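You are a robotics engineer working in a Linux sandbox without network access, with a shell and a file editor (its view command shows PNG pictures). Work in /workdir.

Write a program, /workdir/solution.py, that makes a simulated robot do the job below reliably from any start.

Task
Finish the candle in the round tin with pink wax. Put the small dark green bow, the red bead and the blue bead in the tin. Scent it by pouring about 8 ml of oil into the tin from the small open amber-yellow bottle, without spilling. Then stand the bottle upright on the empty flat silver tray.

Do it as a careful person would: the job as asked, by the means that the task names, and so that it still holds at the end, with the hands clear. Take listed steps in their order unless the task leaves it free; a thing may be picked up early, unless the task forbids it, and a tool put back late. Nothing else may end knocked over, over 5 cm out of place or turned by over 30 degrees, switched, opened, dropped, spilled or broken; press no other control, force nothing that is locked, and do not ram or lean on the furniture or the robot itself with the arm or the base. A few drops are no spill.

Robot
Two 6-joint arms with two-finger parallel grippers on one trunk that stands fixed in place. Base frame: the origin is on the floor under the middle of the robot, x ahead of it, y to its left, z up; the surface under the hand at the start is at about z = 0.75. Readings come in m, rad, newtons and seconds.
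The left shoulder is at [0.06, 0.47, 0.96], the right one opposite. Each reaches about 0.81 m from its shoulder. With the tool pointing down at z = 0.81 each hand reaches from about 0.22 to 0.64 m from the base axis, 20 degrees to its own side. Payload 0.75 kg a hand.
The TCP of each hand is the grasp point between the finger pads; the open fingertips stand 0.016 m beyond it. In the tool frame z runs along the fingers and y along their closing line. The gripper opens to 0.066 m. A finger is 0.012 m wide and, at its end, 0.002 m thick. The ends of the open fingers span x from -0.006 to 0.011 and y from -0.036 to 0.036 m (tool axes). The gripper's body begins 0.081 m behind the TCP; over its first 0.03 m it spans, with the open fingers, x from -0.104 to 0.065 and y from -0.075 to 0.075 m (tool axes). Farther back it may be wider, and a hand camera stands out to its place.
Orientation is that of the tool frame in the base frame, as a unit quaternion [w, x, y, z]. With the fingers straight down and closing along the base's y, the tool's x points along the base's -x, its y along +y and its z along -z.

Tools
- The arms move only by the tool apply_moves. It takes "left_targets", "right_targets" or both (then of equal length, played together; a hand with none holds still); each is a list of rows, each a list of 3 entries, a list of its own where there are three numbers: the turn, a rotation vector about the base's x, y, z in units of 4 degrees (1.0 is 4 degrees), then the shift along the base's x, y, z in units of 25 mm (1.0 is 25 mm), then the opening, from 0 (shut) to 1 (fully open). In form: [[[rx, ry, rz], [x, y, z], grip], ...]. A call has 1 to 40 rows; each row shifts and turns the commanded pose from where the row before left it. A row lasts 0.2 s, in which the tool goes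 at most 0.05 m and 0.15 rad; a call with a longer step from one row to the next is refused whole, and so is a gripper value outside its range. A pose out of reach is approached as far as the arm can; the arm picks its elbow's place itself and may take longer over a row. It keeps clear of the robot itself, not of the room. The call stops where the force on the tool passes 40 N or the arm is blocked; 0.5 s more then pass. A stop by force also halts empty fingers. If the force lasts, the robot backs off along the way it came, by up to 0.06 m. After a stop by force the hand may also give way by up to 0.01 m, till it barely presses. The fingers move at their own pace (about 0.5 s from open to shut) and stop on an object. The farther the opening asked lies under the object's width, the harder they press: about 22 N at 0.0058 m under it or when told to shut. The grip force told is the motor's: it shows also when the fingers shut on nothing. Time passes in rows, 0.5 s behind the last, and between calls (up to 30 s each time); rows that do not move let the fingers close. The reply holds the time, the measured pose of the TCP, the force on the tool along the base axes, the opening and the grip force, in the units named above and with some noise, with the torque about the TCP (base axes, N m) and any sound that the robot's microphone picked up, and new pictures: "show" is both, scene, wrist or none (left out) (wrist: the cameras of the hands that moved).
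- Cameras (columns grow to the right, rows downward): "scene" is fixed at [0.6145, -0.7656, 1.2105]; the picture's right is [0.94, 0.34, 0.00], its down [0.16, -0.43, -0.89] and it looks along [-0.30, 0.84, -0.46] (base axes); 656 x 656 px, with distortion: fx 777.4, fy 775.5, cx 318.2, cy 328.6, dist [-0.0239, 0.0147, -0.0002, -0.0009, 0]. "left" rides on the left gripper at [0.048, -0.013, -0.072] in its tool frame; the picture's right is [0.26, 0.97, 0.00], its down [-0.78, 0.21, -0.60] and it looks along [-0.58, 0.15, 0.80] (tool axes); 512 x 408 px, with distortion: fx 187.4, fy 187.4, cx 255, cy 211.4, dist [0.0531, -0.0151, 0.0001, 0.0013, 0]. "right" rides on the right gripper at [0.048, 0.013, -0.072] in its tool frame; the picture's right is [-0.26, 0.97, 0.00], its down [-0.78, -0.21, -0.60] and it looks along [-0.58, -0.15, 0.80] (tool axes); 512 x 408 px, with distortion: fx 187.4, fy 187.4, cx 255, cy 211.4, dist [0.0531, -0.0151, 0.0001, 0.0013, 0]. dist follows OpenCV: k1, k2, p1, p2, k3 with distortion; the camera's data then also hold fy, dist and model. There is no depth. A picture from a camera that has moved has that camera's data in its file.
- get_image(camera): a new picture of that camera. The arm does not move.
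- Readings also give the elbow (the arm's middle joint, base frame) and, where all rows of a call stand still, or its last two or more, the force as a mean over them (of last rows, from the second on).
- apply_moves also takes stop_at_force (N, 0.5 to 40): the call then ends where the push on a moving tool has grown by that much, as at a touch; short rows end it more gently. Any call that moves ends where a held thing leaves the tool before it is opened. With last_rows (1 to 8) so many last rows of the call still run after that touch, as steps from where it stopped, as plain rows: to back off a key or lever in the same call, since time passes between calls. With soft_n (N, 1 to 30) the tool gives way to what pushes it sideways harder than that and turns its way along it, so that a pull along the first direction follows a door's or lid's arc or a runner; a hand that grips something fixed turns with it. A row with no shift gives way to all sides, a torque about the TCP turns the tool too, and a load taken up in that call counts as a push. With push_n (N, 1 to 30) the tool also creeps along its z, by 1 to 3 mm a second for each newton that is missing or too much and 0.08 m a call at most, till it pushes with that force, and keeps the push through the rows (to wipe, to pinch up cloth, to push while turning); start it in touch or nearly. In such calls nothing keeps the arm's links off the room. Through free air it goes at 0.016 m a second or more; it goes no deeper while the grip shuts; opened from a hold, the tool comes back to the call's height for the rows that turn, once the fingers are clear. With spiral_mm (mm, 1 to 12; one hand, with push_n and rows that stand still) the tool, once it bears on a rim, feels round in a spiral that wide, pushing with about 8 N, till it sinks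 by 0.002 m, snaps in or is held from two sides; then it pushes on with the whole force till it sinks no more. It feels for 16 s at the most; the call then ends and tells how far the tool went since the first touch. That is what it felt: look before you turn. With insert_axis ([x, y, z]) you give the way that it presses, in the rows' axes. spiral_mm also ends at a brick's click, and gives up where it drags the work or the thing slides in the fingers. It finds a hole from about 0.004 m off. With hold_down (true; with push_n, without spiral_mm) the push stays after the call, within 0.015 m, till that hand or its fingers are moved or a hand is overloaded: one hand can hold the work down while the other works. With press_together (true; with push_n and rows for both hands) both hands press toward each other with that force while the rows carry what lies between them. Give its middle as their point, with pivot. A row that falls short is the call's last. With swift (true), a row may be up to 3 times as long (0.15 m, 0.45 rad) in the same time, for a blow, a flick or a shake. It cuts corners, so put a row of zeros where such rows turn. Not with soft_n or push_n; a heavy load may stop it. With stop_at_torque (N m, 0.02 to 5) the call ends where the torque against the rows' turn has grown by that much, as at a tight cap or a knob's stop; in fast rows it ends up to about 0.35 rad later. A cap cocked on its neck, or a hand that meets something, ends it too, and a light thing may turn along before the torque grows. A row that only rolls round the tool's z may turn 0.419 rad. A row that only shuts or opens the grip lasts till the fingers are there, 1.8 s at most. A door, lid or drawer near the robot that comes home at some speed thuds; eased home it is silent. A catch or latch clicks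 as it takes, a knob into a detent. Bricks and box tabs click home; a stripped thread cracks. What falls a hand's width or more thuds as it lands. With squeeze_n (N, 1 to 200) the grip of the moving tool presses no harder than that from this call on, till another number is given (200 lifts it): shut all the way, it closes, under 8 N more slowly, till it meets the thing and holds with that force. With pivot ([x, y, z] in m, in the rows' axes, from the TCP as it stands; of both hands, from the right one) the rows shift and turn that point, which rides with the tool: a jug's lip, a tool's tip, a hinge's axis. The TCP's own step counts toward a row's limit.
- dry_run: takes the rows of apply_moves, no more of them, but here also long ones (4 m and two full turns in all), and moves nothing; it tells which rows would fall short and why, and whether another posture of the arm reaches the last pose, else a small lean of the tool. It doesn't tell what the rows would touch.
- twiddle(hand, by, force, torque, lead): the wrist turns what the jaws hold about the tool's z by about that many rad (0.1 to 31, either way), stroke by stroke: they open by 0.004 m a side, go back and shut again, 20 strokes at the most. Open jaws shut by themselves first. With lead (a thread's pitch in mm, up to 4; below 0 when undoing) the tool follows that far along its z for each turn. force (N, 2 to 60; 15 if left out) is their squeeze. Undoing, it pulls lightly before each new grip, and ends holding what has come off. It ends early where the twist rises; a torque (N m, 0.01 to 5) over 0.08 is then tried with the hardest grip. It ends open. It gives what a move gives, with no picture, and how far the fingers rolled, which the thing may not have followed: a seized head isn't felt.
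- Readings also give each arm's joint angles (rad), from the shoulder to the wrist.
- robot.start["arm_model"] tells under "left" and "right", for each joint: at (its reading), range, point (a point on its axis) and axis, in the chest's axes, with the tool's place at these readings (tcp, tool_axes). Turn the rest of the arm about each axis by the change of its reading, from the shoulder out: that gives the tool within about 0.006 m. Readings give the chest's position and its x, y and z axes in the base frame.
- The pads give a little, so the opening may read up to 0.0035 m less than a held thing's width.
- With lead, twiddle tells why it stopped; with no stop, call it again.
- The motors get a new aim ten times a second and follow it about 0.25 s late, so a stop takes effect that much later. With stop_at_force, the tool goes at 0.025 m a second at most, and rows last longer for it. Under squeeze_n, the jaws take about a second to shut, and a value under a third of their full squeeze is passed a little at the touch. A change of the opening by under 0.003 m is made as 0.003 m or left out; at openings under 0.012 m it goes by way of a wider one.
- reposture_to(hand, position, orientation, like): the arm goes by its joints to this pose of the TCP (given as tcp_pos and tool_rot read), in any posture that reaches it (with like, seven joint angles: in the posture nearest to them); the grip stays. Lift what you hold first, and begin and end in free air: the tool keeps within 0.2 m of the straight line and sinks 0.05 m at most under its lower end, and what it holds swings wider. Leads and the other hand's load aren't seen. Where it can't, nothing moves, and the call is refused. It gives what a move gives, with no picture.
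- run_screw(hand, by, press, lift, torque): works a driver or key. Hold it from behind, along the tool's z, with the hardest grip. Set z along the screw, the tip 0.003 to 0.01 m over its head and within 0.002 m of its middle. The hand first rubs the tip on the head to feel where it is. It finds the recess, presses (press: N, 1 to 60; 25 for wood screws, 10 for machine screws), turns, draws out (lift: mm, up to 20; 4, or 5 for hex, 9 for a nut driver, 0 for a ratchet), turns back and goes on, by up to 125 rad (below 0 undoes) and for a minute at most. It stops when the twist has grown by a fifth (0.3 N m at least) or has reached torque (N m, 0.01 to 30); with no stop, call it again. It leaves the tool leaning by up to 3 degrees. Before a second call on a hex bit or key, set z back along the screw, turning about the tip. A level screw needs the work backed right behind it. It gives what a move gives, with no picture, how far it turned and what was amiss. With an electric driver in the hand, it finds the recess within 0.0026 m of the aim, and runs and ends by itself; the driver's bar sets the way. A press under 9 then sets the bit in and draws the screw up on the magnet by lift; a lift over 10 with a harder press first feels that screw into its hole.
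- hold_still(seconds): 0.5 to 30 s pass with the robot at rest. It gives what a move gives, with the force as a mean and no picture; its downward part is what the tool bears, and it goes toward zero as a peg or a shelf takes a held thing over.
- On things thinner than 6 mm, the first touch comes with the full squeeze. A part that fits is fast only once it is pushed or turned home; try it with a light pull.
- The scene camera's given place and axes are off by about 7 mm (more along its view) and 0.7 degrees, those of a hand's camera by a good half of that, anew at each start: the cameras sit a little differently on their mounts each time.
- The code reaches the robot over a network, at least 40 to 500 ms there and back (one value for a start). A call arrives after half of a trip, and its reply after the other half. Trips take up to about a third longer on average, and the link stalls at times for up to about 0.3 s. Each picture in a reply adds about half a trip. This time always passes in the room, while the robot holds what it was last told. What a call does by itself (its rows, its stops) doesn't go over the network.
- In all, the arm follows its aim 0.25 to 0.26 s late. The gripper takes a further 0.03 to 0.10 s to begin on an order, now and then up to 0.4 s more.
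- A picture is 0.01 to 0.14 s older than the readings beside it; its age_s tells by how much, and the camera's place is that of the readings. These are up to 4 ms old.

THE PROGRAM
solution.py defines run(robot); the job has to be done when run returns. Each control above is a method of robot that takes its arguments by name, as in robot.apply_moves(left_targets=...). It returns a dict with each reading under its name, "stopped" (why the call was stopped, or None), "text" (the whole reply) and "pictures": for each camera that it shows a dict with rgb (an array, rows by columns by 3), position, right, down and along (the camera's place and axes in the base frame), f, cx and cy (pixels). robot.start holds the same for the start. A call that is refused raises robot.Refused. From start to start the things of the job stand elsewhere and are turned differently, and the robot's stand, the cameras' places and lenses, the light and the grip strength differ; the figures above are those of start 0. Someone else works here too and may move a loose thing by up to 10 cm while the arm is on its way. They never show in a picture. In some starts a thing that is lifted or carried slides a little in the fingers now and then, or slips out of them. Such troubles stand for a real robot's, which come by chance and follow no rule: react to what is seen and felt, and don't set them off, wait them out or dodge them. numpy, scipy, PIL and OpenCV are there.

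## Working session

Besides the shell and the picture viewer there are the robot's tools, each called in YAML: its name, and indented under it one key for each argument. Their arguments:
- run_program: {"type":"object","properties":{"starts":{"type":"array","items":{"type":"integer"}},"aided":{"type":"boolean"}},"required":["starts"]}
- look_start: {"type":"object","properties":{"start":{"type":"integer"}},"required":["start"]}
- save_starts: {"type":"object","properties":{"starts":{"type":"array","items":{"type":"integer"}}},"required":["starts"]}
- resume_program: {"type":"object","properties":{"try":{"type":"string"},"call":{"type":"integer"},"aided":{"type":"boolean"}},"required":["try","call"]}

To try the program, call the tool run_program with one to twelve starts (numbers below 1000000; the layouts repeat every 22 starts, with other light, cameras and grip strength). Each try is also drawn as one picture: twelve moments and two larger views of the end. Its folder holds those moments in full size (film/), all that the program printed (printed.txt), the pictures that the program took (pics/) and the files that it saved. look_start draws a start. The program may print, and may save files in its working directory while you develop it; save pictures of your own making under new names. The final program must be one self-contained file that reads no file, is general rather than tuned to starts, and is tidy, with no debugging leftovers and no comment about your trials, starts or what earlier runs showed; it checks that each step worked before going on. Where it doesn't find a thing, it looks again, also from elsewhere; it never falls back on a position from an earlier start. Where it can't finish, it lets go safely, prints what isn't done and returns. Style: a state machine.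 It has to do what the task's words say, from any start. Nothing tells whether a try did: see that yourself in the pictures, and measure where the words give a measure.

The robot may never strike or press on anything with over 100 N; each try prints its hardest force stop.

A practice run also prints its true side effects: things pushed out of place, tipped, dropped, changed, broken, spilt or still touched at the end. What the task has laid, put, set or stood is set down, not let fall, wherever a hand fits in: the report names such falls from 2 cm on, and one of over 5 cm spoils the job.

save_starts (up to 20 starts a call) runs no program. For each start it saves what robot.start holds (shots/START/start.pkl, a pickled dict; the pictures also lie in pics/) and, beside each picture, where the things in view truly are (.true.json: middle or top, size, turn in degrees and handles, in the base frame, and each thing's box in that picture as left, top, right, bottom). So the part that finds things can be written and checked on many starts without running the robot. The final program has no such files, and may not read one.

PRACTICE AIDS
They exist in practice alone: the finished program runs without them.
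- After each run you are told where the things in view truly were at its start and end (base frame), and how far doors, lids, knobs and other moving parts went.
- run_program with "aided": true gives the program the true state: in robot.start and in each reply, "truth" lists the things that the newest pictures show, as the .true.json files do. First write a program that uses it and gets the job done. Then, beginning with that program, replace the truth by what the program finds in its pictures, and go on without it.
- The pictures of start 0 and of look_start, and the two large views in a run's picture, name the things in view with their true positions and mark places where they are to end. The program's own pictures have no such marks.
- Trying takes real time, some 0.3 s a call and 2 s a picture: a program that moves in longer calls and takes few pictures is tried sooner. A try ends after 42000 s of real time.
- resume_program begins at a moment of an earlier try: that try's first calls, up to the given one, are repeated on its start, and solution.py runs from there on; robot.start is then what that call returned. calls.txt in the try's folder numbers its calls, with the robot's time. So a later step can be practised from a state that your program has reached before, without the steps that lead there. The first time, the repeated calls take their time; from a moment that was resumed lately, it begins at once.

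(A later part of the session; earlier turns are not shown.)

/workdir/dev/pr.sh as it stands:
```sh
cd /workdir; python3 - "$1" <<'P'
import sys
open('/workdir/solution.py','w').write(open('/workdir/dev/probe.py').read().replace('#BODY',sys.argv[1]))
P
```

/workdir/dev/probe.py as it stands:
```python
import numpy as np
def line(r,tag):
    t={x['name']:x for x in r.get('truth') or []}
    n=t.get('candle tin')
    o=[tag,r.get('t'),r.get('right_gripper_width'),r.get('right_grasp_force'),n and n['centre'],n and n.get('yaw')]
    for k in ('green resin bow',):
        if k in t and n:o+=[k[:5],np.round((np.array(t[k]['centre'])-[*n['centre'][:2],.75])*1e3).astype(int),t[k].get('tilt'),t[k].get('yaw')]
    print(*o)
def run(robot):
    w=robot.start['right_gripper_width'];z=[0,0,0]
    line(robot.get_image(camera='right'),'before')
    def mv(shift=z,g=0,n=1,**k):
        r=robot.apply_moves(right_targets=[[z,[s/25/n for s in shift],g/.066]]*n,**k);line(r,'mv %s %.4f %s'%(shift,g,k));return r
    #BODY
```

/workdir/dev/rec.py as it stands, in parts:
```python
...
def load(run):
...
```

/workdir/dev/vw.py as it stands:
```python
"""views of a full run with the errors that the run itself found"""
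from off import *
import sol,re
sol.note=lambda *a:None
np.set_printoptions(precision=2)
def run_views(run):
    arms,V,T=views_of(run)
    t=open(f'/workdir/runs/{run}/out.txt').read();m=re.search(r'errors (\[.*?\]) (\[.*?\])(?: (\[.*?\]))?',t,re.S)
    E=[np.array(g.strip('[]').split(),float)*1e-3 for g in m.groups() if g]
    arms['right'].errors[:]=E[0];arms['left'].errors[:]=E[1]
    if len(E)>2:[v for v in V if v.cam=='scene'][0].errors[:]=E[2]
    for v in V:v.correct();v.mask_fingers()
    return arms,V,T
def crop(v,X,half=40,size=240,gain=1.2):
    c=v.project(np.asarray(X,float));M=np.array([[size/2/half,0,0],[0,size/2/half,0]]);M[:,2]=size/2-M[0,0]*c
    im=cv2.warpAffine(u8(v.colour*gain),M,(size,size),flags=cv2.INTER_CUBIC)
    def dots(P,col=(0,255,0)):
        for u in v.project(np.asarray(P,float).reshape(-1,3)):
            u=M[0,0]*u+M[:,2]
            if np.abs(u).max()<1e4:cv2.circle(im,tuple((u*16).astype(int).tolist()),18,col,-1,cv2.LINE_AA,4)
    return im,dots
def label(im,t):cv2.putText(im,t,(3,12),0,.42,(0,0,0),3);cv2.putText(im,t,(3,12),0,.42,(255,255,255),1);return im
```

```bash
cd /workdir && for f in runs/*/out.txt; do n=$(grep -c "^DROP" $f); [ $n -gt 0 ] && echo -n "$f $n; "; done; echo; for f in $(grep -l "^DROP" runs/02*/out.txt runs/01*/out.txt 2>/dev/null | head -3); do echo $f; grep -E "^DROP|^miss" $f | head -14; cat $(dirname $f)/printed.txt | head -3; grep -n "import droploop\|patch" $(dirname $f)/solution.py | head; done; cat dev/rec.py; cat dev/kickstat.py
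```

```text
runs/025_start82/out.txt 23; runs/025_start89/out.txt 61; runs/062_start131/out.txt 70; runs/062_start141/out.txt 53; runs/062_start144/out.txt 70; runs/062_start145/out.txt 70; runs/062_start146/out.txt 70; runs/062_start148/out.txt 70; runs/062_start149/out.txt 70; runs/062_start150/out.txt 70; 
runs/025_start82/out.txt
DROP 1 plan 9  192 w 11.5 | r  9.4 z 21.0 tilt  10 rad  17 | r  9.4 z 10.0 tilt  25 rad  15 | r  9.4 z 10.0 tilt  25 rad  16 | tin moved 1 
DROP 2 plan 10   -9 w 11.5 | r  6.7 z 26.0 tilt  43 rad   6 | r  7.2 z 11.0 tilt  38 rad  27 | r  7.2 z 11.0 tilt  38 rad  27 | tin moved 0 
DROP 3 plan 9   -1 w 12.2 | r 17.1 z 32.0 tilt  18 rad   0 | r  5.8 z 12.0 tilt 136 rad  27 | r  8.1 z 11.0 tilt 144 rad  41 | tin moved 14 
DROP 4 plan 4  165 w 7.9 | r  5.0 z 27.0 tilt  98 rad  39 | r  6.1 z 10.0 tilt  90 rad  81 | r  6.0 z 10.0 tilt  90 rad  71 | tin moved 27 
DROP 5 plan 11  173 w 7.9 | r  4.0 z 29.0 tilt  91 rad  76 | r  6.3 z 10.0 tilt  90 rad  88 | r  6.3 z 10.0 tilt  90 rad  88 | tin moved 33 
DROP 6 plan 10  189 w 7.9 | r  4.0 z 25.0 tilt  91 rad  70 | r  8.1 z 13.0 tilt  84 rad  51 | r  7.8 z 10.0 tilt  90 rad  70 | tin moved 28 
DROP 7 plan 5  179 w 7.9 | r  4.5 z 28.0 tilt  92 rad  45 | r  8.1 z 10.0 tilt  90 rad  49 | r  8.1 z 10.0 tilt  90 rad  49 | tin moved 35 
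DROP 8 plan 12   14 w 4.0 | r  5.4 z 24.0 tilt  90 rad  11 | r 12.2 z 13.0 tilt  88 rad   4 | r 12.2 z 13.0 tilt  88 rad   4 | tin moved 1 
DROP 9 plan 7   -7 w 4.3 | r  9.1 z 29.0 tilt  90 rad   1 | r 12.1 z 13.0 tilt  78 rad  11 | r 11.7 z 13.0 tilt  83 rad   0 | tin moved 0 
DROP 10 plan 6    0 w 4.0 | r  8.2 z 28.0 tilt  90 rad   1 | r 11.4 z 13.0 tilt 100 rad   2 | r 11.4 z 13.0 tilt 100 rad   2 | tin moved 0 
DROP 11 plan 5  200 w 4.0 | r  3.2 z 20.0 tilt  91 rad  44 | r  8.6 z 12.0 tilt 100 rad  27 | r  8.6 z 12.0 tilt 100 rad  27 | tin moved 0 
DROP 12 plan 10    7 w 4.0 | r  6.4 z 28.0 tilt  90 rad   6 | r 11.7 z 14.0 tilt  90 rad   1 | r 11.7 z 14.0 tilt  90 rad   1 | tin moved 0 
DROP 13 plan 6   15 w 4.0 | r 10.6 z 30.0 tilt  90 rad  19 | r 14.4 z 13.0 tilt  90 rad   9 | r 14.4 z 13.0 tilt  90 rad   9 | tin moved 0 
DROP 14 plan 4   -5 w 4.0 | r  8.5 z 29.0 tilt  90 rad   3 | r 13.6 z 14.0 tilt  82 rad   8 | r 13.6 z 14.0 tilt  82 rad   8 | tin moved 0 
not done: the green bow is not in the tin
not done: the red bead is not in the tin
not done: the blue bead is not in the tin
7:def patch(job):pass
9:import droploop,math
10:def patch(job):
11:    droploop.patch(job,70,lambda g:(g.uniform(.004,.012),g.choice([0,math.pi])+g.normal(0,.2),.008))
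38:    patch(job);job.run()
runs/025_start89/out.txt
DROP 1 plan 9    9 w 11.8 | r 10.4 z 24.0 tilt  10 rad   0 | r 10.4 z  8.0 tilt   5 rad   1 | r 10.4 z  8.0 tilt   5 rad   1 | tin moved 0 
miss 0.0 ('r 10.2 z  7.0 tilt   6 rad   9', np.float64(10.198039027185565))
DROP 2 plan 4  182 w 11.5 | r  3.2 z 24.0 tilt  26 rad   2 | r 10.4 z  9.0 tilt  17 rad   8 | r 10.4 z  9.0 tilt  17 rad   8 | tin moved 0 
miss 0.0 ('r 10.8 z  8.0 tilt   7 rad   1', np.float64(10.770329614269018))
DROP 3 plan 10   -4 w 11.8 | r 13.9 z 22.0 tilt  12 rad   6 | r 10.8 z  8.0 tilt   6 rad   1 | r 10.8 z  8.0 tilt   6 rad   1 | tin moved 1 
miss 0.0 ('r 11.2 z  8.0 tilt   6 rad   7', np.float64(11.180339887498945))
DROP 4 plan 9    1 w 11.8 | r  9.0 z 23.0 tilt   7 rad   0 | r 11.0 z  8.0 tilt   5 rad  15 | r 11.0 z  8.0 tilt   5 rad  15 | tin moved 2 
DROP 5 plan 11  184 w 11.8 | r  3.2 z 28.0 tilt  44 rad  23 | r  5.0 z 12.0 tilt  48 rad  37 | r  5.0 z 12.0 tilt  48 rad  37 | tin moved 0 
DROP 6 plan 11   12 w 7.9 | r  4.2 z 27.0 tilt  88 rad  40 | r  8.9 z 10.0 tilt  90 rad  55 | r  8.9 z 10.0 tilt  90 rad  55 | tin moved 34 
DROP 7 plan 7   -1 w 7.9 | r  6.4 z 25.0 tilt  87 rad  28 | r  8.1 z 10.0 tilt  91 rad  47 | r  8.1 z 10.0 tilt  91 rad  47 | tin moved 31 
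DROP 8 plan 11  180 w 7.9 | r  5.0 z 26.0 tilt  86 rad  43 | r  7.6 z 10.0 tilt  92 rad  56 | r  7.6 z 10.0 tilt  92 rad  56 | tin moved 31 
DROP 9 plan 7  192 w 7.9 | r  4.5 z 28.0 tilt  88 rad  52 | r  7.1 z 10.0 tilt  90 rad  66 | r  7.1 z 10.0 tilt  90 rad  66 | tin moved 30 
DROP 10 plan 4  179 w 7.9 | r  4.0 z 25.0 tilt  84 rad  83 | r  7.1 z 10.0 tilt  90 rad  73 | r  7.1 z 10.0 tilt  90 rad  73 | tin moved 27 
DROP 11 plan 6  186 w 7.9 | r  4.1 z 24.0 tilt  86 rad  58 | r  7.0 z 10.0 tilt  91 rad  79 | r  7.0 z 10.0 tilt  91 rad  79 | tin moved 30 
not done: the green bow is not in the tin
not done: the red bead is not in the tin
not done: the blue bead is not in the tin
7:def patch(job):pass
9:import droploop,math
10:def patch(job):
11:    droploop.patch(job,70,lambda g:(g.uniform(.004,.012),g.choice([0,math.pi])+g.normal(0,.2),.008))
38:    patch(job);job.run()
"""dev only: records calls and replies"""
import pickle,cv2,numpy as np,time
class Rec:
    def __init__(s,robot):
        s._r=robot;s.start=robot.start;s.Refused=robot.Refused;s.log=[];s._f=open('log.pkl','wb');s._add('start',{},robot.start);s.tag='';s.last=robot.start
    def _add(s,name,kw,r):
        d=dict(r);d['pictures']={k:{**p,'rgb':cv2.imencode('.png',p['rgb'],[cv2.IMWRITE_PNG_COMPRESSION,1])[1]} for k,p in r.get('pictures',{}).items()}
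        pickle.dump(dict(name=name,kw=kw,r=d,tag=getattr(s,'tag','') if name!='start' else ''),s._f);s._f.flush();s.n=s.__dict__.get('n',-1)+1
    def __getattr__(s,name):
        f=getattr(s._r,name)
        def g(*a,**kw):
            r=f(*a,**kw);s._add(name,kw,r);s.last=r;return r
        return g
def load(run):
    o=[];f=open(f'/workdir/runs/{run}/log.pkl','rb')
    while True:
        try:e=pickle.load(f)
        except Exception:break
        for p in e['r']['pictures'].values():p['rgb']=cv2.imdecode(p['rgb'],1)
        o.append(e)
    return o
import glob,sys,collections,numpy as np
D=collections.defaultdict(list);M=collections.Counter()
for f in sorted(glob.glob(f'/workdir/runs/{sys.argv[1]}_*/out.txt')):
    n=0
    for l in open(f):
        p=l.split()
        if p[:1]==['DROP']:
            n+=1;D[p[1]].append((float(p[2]),float(p[10]) if p[10]!='None' else np.nan,float(p[13])))
            if float(p[2])>20:print('  ',f.split('/')[-2],l.strip())
        if p[:1]==['MISS']:M[p[1]]+=1
    print(f.split('/')[-2],n)
for k,v in sorted(D.items()):
    v=np.array(v);d=v[:,0];print(k,len(d),'median %.1f p90 %.1f'%(np.median(d),np.percentile(d,90)),'>8:',(d>8).sum(),'>20:',(d>20).sum(),'>50:',(d>50).sum(),'force',np.nanpercentile(v[:,1],[0,50,100]),'stuck',(v[:,2]>7).sum(),'miss',M[k])
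```

```bash
cd /workdir && tail -n 8 runs/047_start127/calls.txt; wc -l runs/047_start127/calls.txt runs/045_start127/calls.txt; tail -5 runs/047_start127/solution.py; grep -n -E "^(14[0-9]|15[0-9]|16[0-9]|17[0-9]) " runs/041_start127/calls.txt | cut -d: -f2 | tr '\n' ';'; echo; cat shots/17/pics/000_scene.true.json 2>/dev/null | python3 -c "
import json,sys
for t in json.load(sys.stdin)['things']: print(t['name'],t.get('centre'),t.get('size'))" | head -20
```

```text
158 265.5 s apply_moves
159 266.4 s apply_moves
160 267.4 s apply_moves
161 267.5 s get_image
162 269.0 s apply_moves
163 270.4 s apply_moves
164 271.9 s apply_moves
165 272.9 s apply_moves
 165 runs/047_start127/calls.txt
 175 runs/045_start127/calls.txt
 340 total
    w=robot.start['right_gripper_width'];z=[0,0,0]
    line(robot.get_image(camera='right'),'before')
    def mv(shift=z,g=0,n=1,**k):
        r=robot.apply_moves(right_targets=[[z,[s/25/n for s in shift],g/.066]]*n,**k);line(r,'mv %s %.4f %s'%(shift,g,k));return r
    mv(n=4);mv(n=4);r=mv(n=4);mv(g=w+.006)
140 243.8 s apply_moves;141 244.1 s get_image;142 245.6 s apply_moves;143 246.4 s apply_moves;144 247.2 s apply_moves;145 247.3 s get_image;146 248.4 s apply_moves;147 248.5 s get_image;148 249.8 s apply_moves;149 250.6 s apply_moves;150 253.2 s apply_moves;151 254.7 s apply_moves;152 254.8 s get_image;153 261.8 s apply_moves;154 261.9 s get_image;155 262.8 s apply_moves;156 263.6 s apply_moves;157 264.5 s apply_moves;158 265.5 s apply_moves;159 266.4 s apply_moves;160 267.4 s apply_moves;161 269.0 s apply_moves;162 270.4 s apply_moves;163 272.1 s apply_moves;164 272.2 s get_image;165 273.5 s apply_moves;166 274.9 s apply_moves;167 276.7 s apply_moves;168 281.7 s apply_moves;169 285.9 s apply_moves;170 286.1 s get_image;171 287.8 s apply_moves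;172 287.9 s get_image;173 290.9 s apply_moves;174 291.1 s get_image;175 293.3 s apply_moves;176 293.4 s get_image;177 296.3 s apply_moves;178 296.4 s get_image;179 299.7 s apply_moves;
green resin bow [0.384, -0.289, 0.752] [0.02, 0.012, 0.005]
candle tin [0.587, -0.189, 0.763] [0.058, 0.056, 0.026]
red glass bead [0.317, -0.228, 0.757] [0.014, 0.013, 0.013]
blue glass bead [0.574, -0.286, 0.757] [0.014, 0.013, 0.013]
yellow fragrance oil bottle [0.568, -0.06, 0.783] [0.035, 0.035, 0.067]
cooling tray [0.474, 0.094, 0.756] [0.13, 0.22, 0.012]
yellow fragrance oil bottle cap [0.36, -0.09, 0.757] [0.037, 0.035, 0.015]
hot plate dial [0.625, -0.021, 0.778] None
white glass bead [0.48, -0.31, 0.757] [0.014, 0.013, 0.013]
steel stirring spoon [0.678, 0.011, 0.858] [0.135, 0.028, 0.015]
steel melting pot [0.669, 0.029, 0.85] [0.148, 0.287, 0.06]
hot plate [0.71, 0.016, 0.785] [0.14, 0.148, 0.07]
blue socket button [0.676, 0.242, 0.781] None
tweezers leaf [0.655, -0.399, 0.755] None
```

```bash
cd /workdir && sed -i "s/for k in ('green resin bow',):/for k in ('green resin bow','blue glass bead'):/" dev/probe.py && sh dev/pr.sh 'mv([0,0,30],n=4);mv([-90,0,0],n=8);mv([0,0,-42],n=6);mv(n=4);mv(g=w+.006);mv(g=w+.006,n=4);line(robot.get_image(camera="scene"),"scene")' && tail -3 solution.py
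```

```text
    def mv(shift=z,g=0,n=1,**k):
        r=robot.apply_moves(right_targets=[[z,[s/25/n for s in shift],g/.066]]*n,**k);line(r,'mv %s %.4f %s'%(shift,g,k));return r
    mv([0,0,30],n=4);mv([-90,0,0],n=8);mv([0,0,-42],n=6);mv(n=4);mv(g=w+.006);mv(g=w+.006,n=4);line(robot.get_image(camera="scene"),"scene")
```

resume_program:
  try: "runs/041_start127"
  call: 160
  aided: true

```text
start 127: the program ran to its end; ended at 277 s after 8 calls; force stops 0; side effects: none; picture: runs/064_start127/film.png
truly, at the start (base frame, m): green resin bow middle [0.384, -0.289, 0.752], turned 176.0 degrees; candle tin middle [0.587, -0.189, 0.763], turned -11.0 degrees; red glass bead middle [0.317, -0.228, 0.757], turned -132.0 degrees; blue glass bead middle [0.574, -0.286, 0.757], turned -35.0 degrees; yellow fragrance oil bottle middle [0.568, -0.06, 0.783], turned 11.0 degrees; cooling tray middle [0.474, 0.094, 0.756], turned 88.0 degrees; yellow fragrance oil bottle cap middle [0.36, -0.09, 0.757], turned -90.0 degrees; hot plate dial middle [0.625, -0.021, 0.778], turned to 0.0 degrees (shut 0.0, open 243.0); steel stirring spoon middle [0.678, 0.011, 0.858], turned 28.0 degrees; white glass bead middle [0.48, -0.31, 0.757], turned -90.0 degrees; steel melting pot middle [0.669, 0.029, 0.85], turned -97.0 degrees; hot plate middle [0.71, 0.016, 0.785], turned -91.0 degrees; blue socket button middle [0.676, 0.242, 0.781], slid to -0.0 (shut 0.0, open 0.003); hot plate plug middle [0.712, 0.22, 0.791], turned -95.0 degrees
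truly, at the end (base frame, m): green resin bow middle [0.571, -0.19, 0.756], turned 91.0 degrees; candle tin middle [0.584, -0.19, 0.763], turned -13.0 degrees; red glass bead middle [0.578, -0.203, 0.76], turned 168.0 degrees; blue glass bead middle [0.507, -0.187, 0.757], turned -157.0 degrees; yellow fragrance oil bottle middle [0.568, -0.06, 0.783], turned 11.0 degrees; cooling tray middle [0.474, 0.094, 0.756], turned 88.0 degrees; white glass bead middle [0.48, -0.31, 0.757], turned -90.0 degrees; yellow fragrance oil bottle cap middle [0.36, -0.09, 0.757], turned -90.0 degrees; hot plate dial middle [0.625, -0.021, 0.778], turned to 0.0 degrees (shut 0.0, open 243.0); steel stirring spoon middle [0.678, 0.011, 0.858], turned 28.0 degrees; hot plate middle [0.71, 0.016, 0.785], turned -91.0 degrees; steel melting pot middle [0.669, 0.029, 0.85], turned -97.0 degrees; silicone heart mould middle [0.806, -0.204, 0.766], turned -86.0 degrees; pink glass bead middle [0.794, -0.433, 0.757], turned -50.0 degrees; yellow glass bead middle [0.825, -0.391, 0.756], turned -70.0 degrees; green glass bead middle [0.813, -0.413, 0.756], turned -10.0 degrees
truly, parts that move: hot plate dial turns from 0 (shut) to 243 (open) degrees: 0 at the start, 0 to 0 on the way, 0 at the end; blue socket button slides from 0 (shut) to 3 (open) mm: -0 at the start, -0 to -0 on the way, -0 at the end; tweezers leaf turns from 6 (shut) to 0 (open) degrees: -0 at the start, -0 to -0 on the way, -0 at the end
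before None None None [0.584, -0.19, 0.763] -13.0 green [-13   0   6] 0 91.0 blue  [10 -1 32] 20 -170.0
mv [0, 0, 30] 0.0000 {} 269.0 0.0124 15.1 [0.584, -0.19, 0.763] -13.0 green [-13   0   6] 0 91.0 blue  [ 5 -4 39] 18 -169.0
mv [-90, 0, 0] 0.0000 {} 271.2 0.0124 15.3 [0.584, -0.19, 0.763] -13.0 green [-13   0   6] 0 91.0 blue  [-78  -3  49] 19 -170.0
mv [0, 0, -42] 0.0000 {} 273.1 0.0124 15.2 [0.584, -0.19, 0.763] -13.0 green [-13   0   6] 0 91.0 blue  [-76   1  28] 21 -170.0
mv [0, 0, 0] 0.0000 {} 274.5 0.0124 15.9 [0.584, -0.19, 0.763] -13.0 green [-13   0   6] 0 91.0 blue  [-76   0  27] 21 -170.0
mv [0, 0, 0] 0.0184 {} 275.5 0.0184 0.1 [0.584, -0.19, 0.763] -13.0 green [-13   0   6] 0 91.0 blue  [-77   3   7] 34 -157.0
mv [0, 0, 0] 0.0184 {} 276.9 0.0184 0.1 [0.584, -0.19, 0.763] -13.0 green [-13   0   6] 0 91.0 blue  [-77   3   7] 33 -157.0
scene None None None [0.584, -0.19, 0.763] -13.0 green [-13   0   6] 0 91.0 blue  [-77   3   7] 33 -157.0
```

```bash
cd /workdir && sh dev/pr.sh 'mv([0,0,-5],n=3);mv(n=4);mv(g=w+.006);mv([0,0,50],g=w+.006,n=6);line(robot.get_image(camera="scene"),"scene")' && tail -1 solution.py
```

```text
    mv([0,0,-5],n=3);mv(n=4);mv(g=w+.006);mv([0,0,50],g=w+.006,n=6);line(robot.get_image(camera="scene"),"scene")
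```

resume_program:
  try: "runs/041_start127"
  call: 160
  aided: true

```text
start 127: the program ran to its end; ended at 273 s after 6 calls; force stops 0; side effects: none; picture: runs/065_start127/film.png
truly, at the start (base frame, m): green resin bow middle [0.384, -0.289, 0.752], turned 176.0 degrees; candle tin middle [0.587, -0.189, 0.763], turned -11.0 degrees; red glass bead middle [0.317, -0.228, 0.757], turned -132.0 degrees; blue glass bead middle [0.574, -0.286, 0.757], turned -35.0 degrees; yellow fragrance oil bottle middle [0.568, -0.06, 0.783], turned 11.0 degrees; cooling tray middle [0.474, 0.094, 0.756], turned 88.0 degrees; yellow fragrance oil bottle cap middle [0.36, -0.09, 0.757], turned -90.0 degrees; hot plate dial middle [0.625, -0.021, 0.778], turned to 0.0 degrees (shut 0.0, open 243.0); steel stirring spoon middle [0.678, 0.011, 0.858], turned 28.0 degrees; white glass bead middle [0.48, -0.31, 0.757], turned -90.0 degrees; steel melting pot middle [0.669, 0.029, 0.85], turned -97.0 degrees; hot plate middle [0.71, 0.016, 0.785], turned -91.0 degrees; blue socket button middle [0.676, 0.242, 0.781], slid to -0.0 (shut 0.0, open 0.003); hot plate plug middle [0.712, 0.22, 0.791], turned -95.0 degrees
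truly, at the end (base frame, m): candle tin middle [0.584, -0.19, 0.763], turned -13.0 degrees; red glass bead middle [0.578, -0.203, 0.76], turned 169.0 degrees; blue glass bead middle [0.593, -0.19, 0.761], turned -165.0 degrees; yellow fragrance oil bottle middle [0.568, -0.06, 0.783], turned 11.0 degrees; cooling tray middle [0.474, 0.094, 0.756], turned 88.0 degrees; white glass bead middle [0.48, -0.31, 0.757], turned -90.0 degrees; hot plate dial middle [0.625, -0.021, 0.778], turned to 0.0 degrees (shut 0.0, open 243.0); silicone heart mould middle [0.806, -0.204, 0.766], turned -86.0 degrees; tweezers leaf middle [0.655, -0.399, 0.755], turned to -0.0 degrees (shut 6.0, open 0.0); steel tweezers middle [0.668, -0.408, 0.754], turned 1.0 degrees; steel stirring spoon middle [0.678, 0.011, 0.858], turned 28.0 degrees; hot plate middle [0.71, 0.016, 0.785], turned -91.0 degrees; steel melting pot middle [0.669, 0.029, 0.85], turned -97.0 degrees; yellow fragrance oil bottle cap middle [0.36, -0.09, 0.757], turned -90.0 degrees; tissue roll middle [0.933, -0.255, 0.797], turned -90.0 degrees; bag of wax granules middle [0.939, -0.131, 0.786]
truly, parts that move: hot plate dial turns from 0 (shut) to 243 (open) degrees: 0 at the start, 0 to 0 on the way, 0 at the end; blue socket button slides from 0 (shut) to 3 (open) mm: -0 at the start, -0 to -0 on the way, -0 at the end; tweezers leaf turns from 6 (shut) to 0 (open) degrees: -0 at the start, -0 to -0 on the way, -0 at the end
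before None None None [0.584, -0.19, 0.763] -13.0 blue  [10 -1 32] 20 -170.0
mv [0, 0, -5] 0.0000 {} 268.8 0.0124 15.1 [0.584, -0.19, 0.763] -13.0 blue  [10 -1 29] 20 -170.0
mv [0, 0, 0] 0.0000 {} 270.3 0.0124 15.3 [0.584, -0.19, 0.763] -13.0 blue  [10 -1 29] 20 -170.0
mv [0, 0, 0] 0.0184 {} 271.3 0.0184 0.1 [0.584, -0.19, 0.763] -13.0 blue  [ 9  0 11] 32 -165.0
mv [0, 0, 50] 0.0184 {} 273.1 0.0184 0.2 [0.584, -0.19, 0.763] -13.0 blue  [ 9  0 11] 33 -165.0
scene None None None [0.584, -0.19, 0.763] -13.0 blue  [ 9  0 11] 33 -165.0
```

```bash
cd /workdir && sh dev/pr.sh 'mv([0,0,-20],n=5);mv(n=3);mv(g=w+.006);mv([0,0,40],g=w+.006,n=6);mv([0,0,40],g=.03,n=4);robot.get_image(camera="right");mv([-90,0,0],g=.03,n=8);robot.hold_still(seconds=8);robot.get_image(camera="right");line(robot.get_image(camera="scene"),"scene")' && tail -1 solution.py
```

```text
    mv([0,0,-20],n=5);mv(n=3);mv(g=w+.006);mv([0,0,40],g=w+.006,n=6);mv([0,0,40],g=.03,n=4);robot.get_image(camera="right");mv([-90,0,0],g=.03,n=8);robot.hold_still(seconds=8);robot.get_image(camera="right");line(robot.get_image(camera="scene"),"scene")
```

resume_program:
  try: "runs/041_start127"
  call: 160
  aided: true

```text
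start 127: the program ran to its end; ended at 286 s after 11 calls; force stops 0; side effects: none; picture: runs/066_start127/film.png
truly, at the start (base frame, m): green resin bow middle [0.384, -0.289, 0.752], turned 176.0 degrees; candle tin middle [0.587, -0.189, 0.763], turned -11.0 degrees; red glass bead middle [0.317, -0.228, 0.757], turned -132.0 degrees; blue glass bead middle [0.574, -0.286, 0.757], turned -35.0 degrees; yellow fragrance oil bottle middle [0.568, -0.06, 0.783], turned 11.0 degrees; cooling tray middle [0.474, 0.094, 0.756], turned 88.0 degrees; yellow fragrance oil bottle cap middle [0.36, -0.09, 0.757], turned -90.0 degrees; hot plate dial middle [0.625, -0.021, 0.778], turned to 0.0 degrees (shut 0.0, open 243.0); steel stirring spoon middle [0.678, 0.011, 0.858], turned 28.0 degrees; white glass bead middle [0.48, -0.31, 0.757], turned -90.0 degrees; steel melting pot middle [0.669, 0.029, 0.85], turned -97.0 degrees; hot plate middle [0.71, 0.016, 0.785], turned -91.0 degrees; blue socket button middle [0.676, 0.242, 0.781], slid to -0.0 (shut 0.0, open 0.003); hot plate plug middle [0.712, 0.22, 0.791], turned -95.0 degrees
truly, at the end (base frame, m): candle tin middle [0.584, -0.19, 0.763], turned -17.0 degrees; red glass bead middle [0.576, -0.203, 0.76], turned 165.0 degrees; blue glass bead middle [0.594, -0.19, 0.761], turned -162.0 degrees; yellow fragrance oil bottle middle [0.568, -0.06, 0.783], turned 11.0 degrees; cooling tray middle [0.474, 0.094, 0.756], turned 88.0 degrees; white glass bead middle [0.48, -0.31, 0.757], turned -90.0 degrees; hot plate dial middle [0.625, -0.021, 0.778], turned to 0.0 degrees (shut 0.0, open 243.0); tweezers leaf middle [0.655, -0.399, 0.755], turned to -0.0 degrees (shut 6.0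, open 0.0); steel stirring spoon middle [0.678, 0.011, 0.858], turned 28.0 degrees; steel tweezers middle [0.668, -0.408, 0.754], turned 1.0 degrees; steel melting pot middle [0.669, 0.029, 0.85], turned -97.0 degrees; hot plate middle [0.71, 0.016, 0.785], turned -91.0 degrees; silicone heart mould middle [0.806, -0.204, 0.766], turned -86.0 degrees; glue gun plug middle [0.613, 0.483, 0.757], turned -70.0 degrees; tissue roll middle [0.933, -0.255, 0.797], turned -90.0 degrees; bag of wax granules middle [0.939, -0.131, 0.786]
truly, parts that move: hot plate dial turns from 0 (shut) to 243 (open) degrees: 0 at the start, 0 to 0 on the way, 0 at the end; blue socket button slides from 0 (shut) to 3 (open) mm: -0 at the start, -0 to -0 on the way, -0 at the end; tweezers leaf turns from 6 (shut) to 0 (open) degrees: -0 at the start, -0 to -0 on the way, -0 at the end
before None None None [0.584, -0.19, 0.763] -13.0 blue  [10 -1 32] 20 -170.0
mv [0, 0, -20] 0.0000 {} 269.2 0.0124 15.1 [0.584, -0.19, 0.763] -13.0 blue  [10 -1 15] 20 -170.0
mv [0, 0, 0] 0.0000 {} 270.4 0.0124 15.3 [0.584, -0.19, 0.763] -13.0 blue  [10 -1 15] 20 -170.0
mv [0, 0, 0] 0.0184 {} 271.4 0.0184 0.0 [0.584, -0.19, 0.763] -13.0 blue  [11  0 11] 20 -169.0
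mv [0, 0, 40] 0.0184 {} 273.3 0.0184 0.0 [0.584, -0.19, 0.763] -17.0 blue  [10 -2 11] 27 -169.0
mv [0, 0, 40] 0.0300 {} 274.7 0.0305 0.1 [0.584, -0.19, 0.763] -17.0 blue  [10  0 11] 32 -162.0
mv [-90, 0, 0] 0.0300 {} 277.1 0.0305 0.0 [0.584, -0.19, 0.763] -17.0 blue  [10  0 11] 32 -162.0
scene None None None [0.584, -0.19, 0.763] -17.0 blue  [10  0 11] 32 -162.0
```

```bash
cd /workdir && ls runs/066_start127/pics | grep png | tail -8; python3 - <<'E'
import cv2,numpy as np,glob
fs=sorted(glob.glob('/workdir/runs/066_start127/pics/*_right.png'))[-3:]
out=[cv2.resize(cv2.imread(f)[100:340,110:400],None,fx=1.8,fy=1.8,interpolation=cv2.INTER_CUBIC) for f in fs]
cv2.imwrite('/workdir/viz/dip.png',np.hstack(out))
E
sed -n 1,96p src/i_plan.py; cat src/g_room.py
```

```text
192_right.png
198_right.png
202_right.png
203_scene.png
# ---------------------------------------------------------------------------------------------
# Choosing the tool's poses

TRINKETS = (BOW, RED_BEAD, BLUE_BEAD)
HEADINGS = np.radians(np.arange(-180, 180, 15))
TRINKET_LEANS = np.radians([0, 10, 20, 30, 40])
TRINKET_OPENING = 0.038
NIP = np.array([0.004, 0, 0.011])       # where in the tool frame a trinket is held
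CARRY = 0.045 * UP                      # things are carried low, just over the tin
NIP_SHORT = 0.002                       # the hand hangs lower than it reads, so a trinket is this much nearer than it looks
DROP_HEIGHT = WAX_LEVEL + 0.011         # of the fingertips as they let a trinket go: just clear of the wick
DROP_RADIUS = 0.0112                    # midway between the wick and the tin's wall


@dataclass
class Plan:
    """A pose of the tool; false if it can't be had."""
    score: float
    place: np.ndarray
    axes: np.ndarray
    way: int = 0                # of the roll that pours
    lifts: tuple = (CARRY,)     # the shifts, from that pose, by which a thing is taken up

    def __bool__(self):
        return bool(self.score > -np.inf)


def combine(*values):
    """All combinations of the values, as one array for each."""
    indices = np.indices([len(v) for v in values]).reshape(len(values), -1)
    return [np.asarray(v)[i] for v, i in zip(values, indices)]


def nipping(foot, axes):
    """The TCP's place with the fingertips on the level of `foot` and the nip over it."""
    depth = -(axes @ FINGER_OUTLINE[1:3].T)[..., 2, :].min(-1)
    return foot - (axes @ NIP) * [1, 1, 0] + depth[..., None] * UP


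def trinket_shell(name):
    """Points on the hand and around the trinket in it."""
    return np.vstack([hand_shell(0.02), NIP + 0.002 * UP + KINDS[name].radius * level(np.arange(8) * math.pi / 4)])


def withdrawal(name, axes):
    """The shift that takes the open hand clear of a thing."""
    return -0.07 * axes[..., 2] if name == BOTTLE else 0.06 * UP


def shifted(places, axes, *offsets):
    """Rows of poses: each pose, and then that pose moved by each of the offsets."""
    return np.stack([places] + [places + offset for offset in offsets], 1), np.stack([axes] * (1 + len(offsets)), 1)


def best_plan(room, arm, poses, shell, but, liking=0.0):
    """The first pose of the best row of poses; of equals, the nearest to the arm's own."""
    places, axes = poses
    change = np.nan_to_num(np.abs(arm.inverse(places[:, 0], axes[:, 0]) - arm.posture).max(-1))
    scores = room.rate(arm, places, axes, shell, but) + liking - 0.04 * change + axes[:, 0, :, 1] @ room.whim
    return Plan(scores.max(), places[scores.argmax(), 0], axes[scores.argmax(), 0])


def plan_grasp(room, arm, foot):
    """A plan to take the bottle and lift it, or to draw it out the way the hand came where something hangs over it."""
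    axes, offsets = PLAIN_HOLD.standing(np.radians(np.arange(-180, 180, 5)))
    back, shell, ease = withdrawal(BOTTLE, axes), hand_shell(FULL_OPENING), 0.01 * UP
    lifting = best_plan(room, arm, shifted(foot + offsets, axes, CARRY, back / 2, back), shell, (BOTTLE,))
    drawing = best_plan(room, arm, shifted(foot + offsets, axes, ease, back / 2, back),
                        np.vstack([shell, PLAIN_HOLD.shell()]), (BOTTLE, BENCH), -0.2)
    drawing.lifts = (ease, withdrawal(BOTTLE, drawing.axes))
    return max(lifting, drawing, key=lambda plan: plan.score)


def plan_take(room, arm, name, foot):
    if name == BOTTLE:
        return plan_grasp(room, arm, foot)
    headings, leans = combine(HEADINGS, TRINKET_LEANS)
    axes = tool_axes(headings, leans)
    liking = -0.4 * leans ** 2 - (name == BOW) * np.sin(headings - room.headings[name]) ** 2
    poses = shifted(nipping(foot, axes), axes, withdrawal(name, axes) / 2, withdrawal(name, axes))
    return best_plan(room, arm, poses, hand_shell(TRINKET_OPENING), (name, BENCH), liking)


def plan_set(room, arm, name, hold, feet, liking, but=()):
    """A plan to set a thing down with its foot on one of `feet`."""
    if name == BOTTLE:
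        headings, index = combine(HEADINGS, np.arange(len(feet)))
        axes, offsets = hold.standing(headings)
        places, shell, liking = feet[index] + offsets, np.vstack([hand_shell(FULL_OPENING), hold.shell()]), liking[index]
    else:
        headings, leans, index = combine(HEADINGS[::2], TRINKET_LEANS, np.arange(len(feet)))
        axes = tool_axes(headings, leans)
        places, shell, liking = nipping(feet[index], axes), trinket_shell(name), liking[index] - 0.4 * leans ** 2
    return best_plan(room, arm, shifted(places, axes, CARRY, withdrawal(name, axes)), shell, (name, BENCH, *but), liking)


# ---------------------------------------------------------------------------------------------
# What stands where, and ways past it

BENCH, POT, TIN_INSIDE = "bench", "pot", "inside of the tin"
MARGIN = 0.02       # the gap kept where there is room for it


# Points on the hand in the tool frame: finger rail, camera, motor housing; and on one finger.
HAND_SHELL = np.vstack(
    [lattice((-32, 0, 32), range(-75, 76, 25), (-81, -110)), lattice((40, 66), (-35, 0, 35), (-66, -100))]
    + [lattice([x], (-27, 0, 27), [z]) for x, z in ((-60, -85), (-84, -95), (-108, -105), (-128, -125), (-110, -150), (-60, -150))])
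FINGER_SHELL = np.vstack([lattice(xs, (0, thick), [z]) for z, xs, thick in (
    (16, (-1, 9), 2), (8, (-4, 11), 6), (0, (-7, 12), 9), (-15, (-14, 14), 18), (-30, (-20, 17), 26),
    (-45, (-27, 20), 30), (-60, (-32, 22), 32))])
LINK_RADIUS = 0.04


def hand_shell(opening):
    finger = FINGER_SHELL + [0, opening / 2, 0]
    return np.vstack([HAND_SHELL, finger, finger * [1, -1, 1]])


def solid(place, top, radius=0.0, half=(0, 0), heading=0.0, bottom=0.0, hollow=False):
    """An upright prism whose plan is a rectangle grown by `radius`; if hollow, only its wall."""
    return (*place[:2], heading, *half, radius, bottom, top, hollow)


class Room:
    """The places of the things' feet and their headings, and the checks of postures against them."""

    def __init__(self):
        self.places, self.headings = {}, {}
        self.in_tin = {}        # the trinkets there, each with its offset from the tin's middle
        self.random = np.random.default_rng(0)
        self.whim = np.zeros(3)     # a liking for some headings, so that a step that has failed is tried another way

    def solids(self, but):
        known = {name: place for name, place in self.places.items() if name not in but}
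        found = [solid((0, 0), 0.85, half=(0.19, 1))]       # the robot's own stand
        if BENCH not in but:
            found.append(solid((0, 0), TABLE, half=(2, 2)))
        for name, place in known.items():
            if name == TIN:
                found.append(solid(place, TABLE + TIN_HEIGHT, TIN_RADIUS - 0.001, hollow=TIN_INSIDE in but))
            elif name == BOTTLE:
                found.append(solid(place, place[2] + BOTTLE_HEIGHT, BOTTLE_RADIUS))
            elif name == TRAY:
                found.append(solid(place, TABLE + TRAY_HEIGHT, half=TRAY_HALF, heading=self.headings[TRAY]))
            elif name == POT:       # with its hot plate, its handle, and the clutter behind and beside it
                heading = self.headings[POT]
                found += [solid(place, TABLE + 0.15, 0.105),
                          solid(place + level(heading) * HANDLE_END / 2, HANDLE_LEVEL + 0.01, 0.018,
                                (HANDLE_END / 2 - 0.018, 0), heading, HANDLE_LEVEL - 0.008),
                          solid(place + [0.48, 0, 0], TABLE + 0.1, half=(0.5, 1)),
                          solid(place + [0, 0.4, 0], TABLE + 0.04, half=(0.08, 0.26))]
            else:
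                found.append(solid(place, place[2] + KINDS[name].height, KINDS[name].radius))
        return np.array(found, np.float32).T

    def gaps(self, arm, postures, shell, but=()):
        """The gap between the arm and each solid, for each posture; `shell` is the hand with its load."""
        elbow, wrist, axes = arm.links(postures)
        tcp = wrist + HAND * axes[..., 2]
        links = [wrist + share * (end - wrist) for end, shares in ((tcp, (0.15, 0.3)), (elbow, np.arange(0, 1, 0.12))) for share in shares]
        points = np.concatenate([tcp[:, None] + shell @ np.swapaxes(axes, 1, 2), np.stack(links, 1)], 1)
        px, py, pz = np.moveaxis(points, -1, 0).astype(np.float32)[..., None]
        x, y, heading, half_x, half_y, radius, bottom, top, hollow = self.solids(but)
        along = np.abs((px - x) * np.cos(heading) + (py - y) * np.sin(heading)) - half_x
        aside = np.abs((py - y) * np.cos(heading) - (px - x) * np.sin(heading)) - half_y
        flat = np.hypot(along.clip(0), aside.clip(0)) + np.maximum(along, aside).clip(None, 0) - radius
        flat, high = np.where(hollow > 0, np.abs(flat), flat), np.maximum(pz - top, bottom - pz)
        gaps = np.hypot(flat.clip(0), high.clip(0)) + np.maximum(flat, high).clip(None, 0)
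        gaps[:, len(shell):] -= LINK_RADIUS
        return gaps.min(1)

    def rate(self, arm, places, axes, shell, but=()):
        """How roomy and easy each row of tool poses is: 1 at best, -inf where it can't be done."""
        postures = arm.inverse(places, axes)
        possible = np.flatnonzero(np.abs(np.diff(postures, axis=1)).max((1, 2)) < 0.7)
        scores = np.full(len(places), -np.inf)
        for part in np.array_split(possible, 1 + len(possible) // 50) if len(possible) else ():
            q = postures[part]
            gap = self.gaps(arm, q.reshape(-1, 6), shell, but).reshape(len(part), -1).min(1)
            strain = ((1 - np.minimum(q - JOINT_LOW, JOINT_HIGH - q) / 0.3).clip(0) ** 2).sum(-1).max(-1)
            scores[part] = np.where(gap > 0.001, np.sqrt(gap.clip(0, MARGIN) / MARGIN) - 0.5 * strain, -np.inf)
        return scores

    def route(self, arm, goal, shell, rise, upright=None):
        """Postures from the arm's own to `goal`, with gaps that widen away from both ends if they can.

        Trees of ways grow from both ends till they meet. Detours go up to `rise` high; `upright` is a tool axis to keep so."""
        ends = np.array([arm.posture, goal])
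        end_gaps = self.gaps(arm, ends, shell) - 0.003
        places, axes = arm.forward(ends)
        swing = turn_of(axes[1] @ axes[0].T)

        def clear(path):
            track, track_axes = arm.forward(path)
            if upright is not None and (track_axes @ upright)[:, 2].min() < math.cos(0.5):
                return False
            wanted = (end_gaps + widening * length(track[:, None] - places)[..., None]).min(1).clip(None, MARGIN)
            return (self.gaps(arm, path, shell) >= wanted).all()

        def grown(tree, stop):
            for path in (tree[0], *sorted(tree[1:], key=lambda path: length(path[-1] - stop))[:2]):
                onward = arm.way(path[-1], stop)
                if clear(onward):
                    tree.append(np.vstack([path, onward[1:]]))
                    return tree[-1]
            return None

        for widening, widths in ((0.2, np.linspace(0, 0.5, 300)), (0, np.linspace(0, 1.2, 900))):
            if clear(arm.way(*ends)):
                return arm.way(*ends)
            trees = [ends[:1]], [ends[1:]]
            for wide in widths ** 0.7:
                share = np.clip(self.random.uniform(-0.2, 1.2), 0, 1)
                detour = self.random.normal(0, 0.15 * wide, 3) * [1, 1, 0] + rise * min(1, 4 * wide) * self.random.uniform(0.3, 1) * UP
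                stop = arm.inverse(places[0] + share * (places[1] - places[0]) + detour,
                                   rot(2, self.random.normal(0, wide)) @ turn(share * swing) @ axes[0])
                if not np.isnan(stop).any():
                    there, back = grown(trees[0], stop), grown(trees[1], stop)
                    if there is not None and back is not None:
                        return np.vstack([there, back[-2::-1]])
        raise Trouble(f"there is no free way for the {arm.side} arm")
```

View /workdir/viz/dip.png

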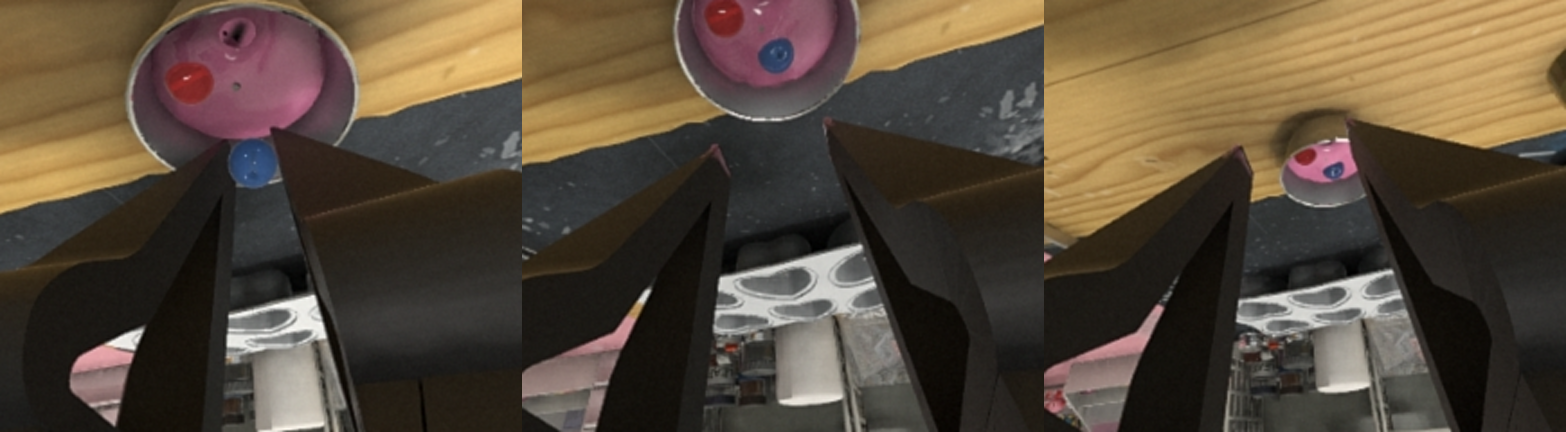

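```bash
cd /workdir/dev && python3 - <<'E'
import pickle,numpy as np
d=[o for o in pickle.load(open('relall.pkl','rb')) if o['name']=='green bow']
for b in sorted({o['run'][:3] for o in d}):
    print(b,' '.join('(%d,%d z%d>%d%s)'%(o['x'],o['y'],o['z'],o['z2'],' FLUNG' if o['r2']>25 else '') for o in d if o['run'][:3]==b))
E
for f in fallback_021 fallback_029; do grep -A12 "^def plan_drop" $f.py | cut -c1-190; done; cd ..; for r in 021 029 038 039 040 041; do echo "== $r"; for f in runs/${r}_*/printed.txt; do grep -v "ml of" $f | sed "s|^|$(echo $f | cut -d/ -f2) |" | cut -c1-130; done; done; cat dev/bowrest.py | head -30
```

```text
010 (-9,0 z21>9) (-4,1 z18>11)
012 (-3,-1 z17>12) (-12,-1 z19>9)
013 (-7,-4 z23>10) (-4,0 z19>10) (-6,2 z19>10) (-11,-1 z25>13) (-6,1 z25>11) (-10,0 z26>12)
015 (-2,0 z21>11) (-3,0 z20>2 FLUNG) (0,0 z25>8) (3,-2 z21>11) (8,0 z22>6) (-6,0 z24>10) (-2,-2 z23>8) (-3,0 z22>12) (-2,-1 z22>10)
017 (-1,1 z23>6) (9,0 z24>11) (-9,0 z24>11) (-9,-1 z25>10) (-10,1 z25>8) (-7,0 z22>10) (-11,-2 z27>7) (-9,0 z24>8)
019 (-10,3 z23>10) (-11,-2 z25>12) (-10,0 z20>10) (-3,1 z21>10) (-6,0 z20>11) (-11,1 z20>6) (-8,0 z24>6) (-10,-1 z26>8)
020 (-9,0 z24>7) (-9,0 z23>6) (-11,-5 z26>12) (-7,-1 z21>6) (-7,3 z23>6) (-10,0 z21>11) (-9,-2 z24>10) (-10,-2 z21>12) (-11,0 z20>15) (-5,-2 z25>11) (0,3 z26>10) (9,0 z25>11)
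022 (-10,-3 z22>9) (-7,0 z24>11)
028 (5,10 z20>6) (-3,10 z22>6) (1,9 z25>6) (0,-10 z27>6) (4,-10 z21>7) (0,-12 z22>7) (-1,-9 z24>6) (0,-10 z21>6) (3,-9 z22>7) (1,-12 z20>6) (4,10 z23>6) (-4,-9 z21>6)
032 (3,8 z18>2 FLUNG) (8,11 z20>6) (5,9 z24>7) (3,8 z20>6) (0,11 z26>7) (-5,-10 z26>6) (5,-10 z21>7) (0,-10 z20>2 FLUNG) (5,10 z22>6)
def plan_drop(room, arm, name):
    """A plan to let a trinket go just over the wax, away from those that lie in it."""
    spots = [*room.places[TIN][:2], WAX_LEVEL + 0.008] + (0.005 + KINDS[name].radius / 2) * level(np.arange(8) * math.pi / 4)
    gaps = [length((spots - room.places[TIN] - offset)[:, :2]) - KINDS[other].radius for other, offset in room.in_tin.items()]
    return plan_set(room, arm, name, None, spots, np.min(gaps + [np.full(len(spots), 0.015)], axis=0) / 0.02 - 0.75)


def plan_stand(room, arm, hold):
    """A plan to stand the bottle on the tray, well inside its rim."""
    x, y = combine(np.linspace(-1, 1, 7), np.linspace(-1, 1, 3))
    offsets = np.c_[np.c_[x, y] * (TRAY_HALF - 0.04), 0 * x] @ rot(2, room.headings[TRAY]).T
    return plan_set(room, arm, BOTTLE, hold, [*room.places[TRAY][:2], TRAY_FLOOR] + offsets, -0.15 * (x ** 2 + y ** 2), (TRAY,))

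def plan_drop(room, arm, name):
    """A plan to let a trinket go just over the wax, beside the wick and away from those that lie there.

    The bow goes in crosswise, since it is too long to fit between the wick and the wall."""
    headings, leans, bearings = combine(HEADINGS[::2], TRINKET_LEANS, np.radians((-90, 90) if name == BOW else range(0, 360, 45)))
    offsets, axes = (0.011 if name == BOW else 0.010) * level(headings + bearings), tool_axes(headings, leans)
    gaps = [length((offsets - offset)[:, :2]) - KINDS[other].radius for other, offset in room.in_tin.items()]
    liking = np.min(gaps + [np.full(len(offsets), 0.015)], axis=0) / 0.02 - 0.75 - 0.4 * leans ** 2
    poses = shifted(nipping([*room.places[TIN][:2], DROP_HEIGHT] + offsets, axes), axes, CARRY, withdrawal(name, axes))
    return best_plan(room, arm, poses, trinket_shell(name), (name, BENCH), liking)


def plan_stand(room, arm, hold):
== 021
021_start78 drop: the green bow is not seen in the tin
021_start81 drop: the green bow is not seen in the tin
021_start83 drop: the green bow is not seen in the tin
021_start87 drop: the green bow is not seen in the tin
021_start87 approach: the bottle is out of reach
== 029
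029_start100 approach: the bottle is out of reach
029_start101 nip: the green bow is not seen
029_start101 nip: the green bow is not seen
029_start102 nip: the green bow has moved
029_start103 nip: the right arm stopped: stopped in row 4 (right hand): the held thing left the tool; the commanded pose is now th
029_start103 nip: the right arm stopped: stopped in row 3 (right hand): the held thing left the tool; the commanded pose is now th
029_start105 nip: the green bow has moved
029_start110 drop: the red bead is not seen in the tin
029_start110 approach: the red bead is out of reach
029_start110 nip: the right arm does not reach there
029_start110 recover: the right arm does not reach there
029_start110 recover: the right arm does not reach there
029_start110 recover: the right arm does not reach there
029_start110 recover: the right arm does not reach there
029_start110 recover: the right arm does not reach there
029_start110 recover: the right arm does not reach there
029_start110 recover: the right arm does not reach there
029_start110 give_up: the right arm does not reach there
029_start110 not done: the red bead is not in the tin
029_start110 not done: the blue bead is not in the tin
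029_start110 not done: the bottle does not stand on the tray
== 038
038_start101 nip: the green bow has moved
038_start113 drop: the right hand does not get to its place
038_start114 nip: the green bow has moved
038_start114 approach: the bottle is out of reach
== 039
039_start115 approach: the bottle is out of reach
039_start115 approach: the bottle is out of reach
039_start115 approach: the bottle is out of reach
039_start115 approach: the bottle is out of reach
039_start115 approach: the bottle is out of reach
039_start115 approach: the bottle is out of reach
039_start115 approach: the bottle is out of reach
039_start115 approach: the bottle is out of reach
039_start115 approach: the bottle is out of reach
039_start115 approach: the bottle is out of reach
039_start115 not done: the bottle does not stand on the tray
039_start126 pour: the tin does not stay in place
== 040
040_start115 pour: the tin is not seen
== 041
041_start127 nip: the green bow has moved
041_start127 drop: the blue bead is not seen in the tin
041_start127 survey: the blue bead is not seen
041_start127 survey: the blue bead is not seen
041_start127 survey: the blue bead is not seen
041_start127 survey: the blue bead is not seen
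041_start127 survey: the blue bead is not seen
041_start127 survey: the blue bead is not seen
041_start127 survey: the blue bead is not seen
041_start127 survey: the blue bead is not seen
041_start127 not done: the blue bead is not in the tin
041_start127 not done: the bottle does not stand on the tray
from vw import *
import sys
def loadlite(run):
    o=[];f=open(f'/workdir/runs/{run}/log.pkl','rb')
    while True:
        try:e=pickle.load(f)
        except Exception:break
        if not isinstance(e,dict):return []
        e['r']['pictures']=list(e['r']['pictures']);o.append(e)
    return o
for d in sorted(glob.glob('/workdir/runs/%s_*'%sys.argv[1])):
    if not os.path.exists(d+'/log.pkl'):continue
    run=os.path.basename(d);L=loadlite(run)
    idx=[i for i,e in enumerate(L) if e['tag']=='drop:green bow']
    if not idx:continue
    def rel(e):
        t={t['name']:t for t in e['r'].get('truth') or []}
        b,n=t.get(TN[BOW]),t.get(TN[TIN])
        if not(b and n):return None
        o=(np.array(b['centre'])-[*n['centre'][:2],.75])*1e3
        return 'r %4.1f z %4.1f tilt %3d rad %3d'%(length(o[:2]),o[2],b['tilt'],abs((b['yaw']-np.degrees(math.atan2(o[1],o[0]))+90)%180-90))
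    op=[i for i in idx if L[i]['name']=='apply_moves' and max(L[i]['r']['left_grasp_force'],L[i]['r']['right_grasp_force'])<3]
    if not op:continue
    i=op[0]
    last=[rel(e) for e in L[i:] if rel(e)]
    print(run,'|',rel(L[i-1]),'|',rel(L[i]),'|',rel(L[idx[-1]]),'|',last[-1] if last else None)
```

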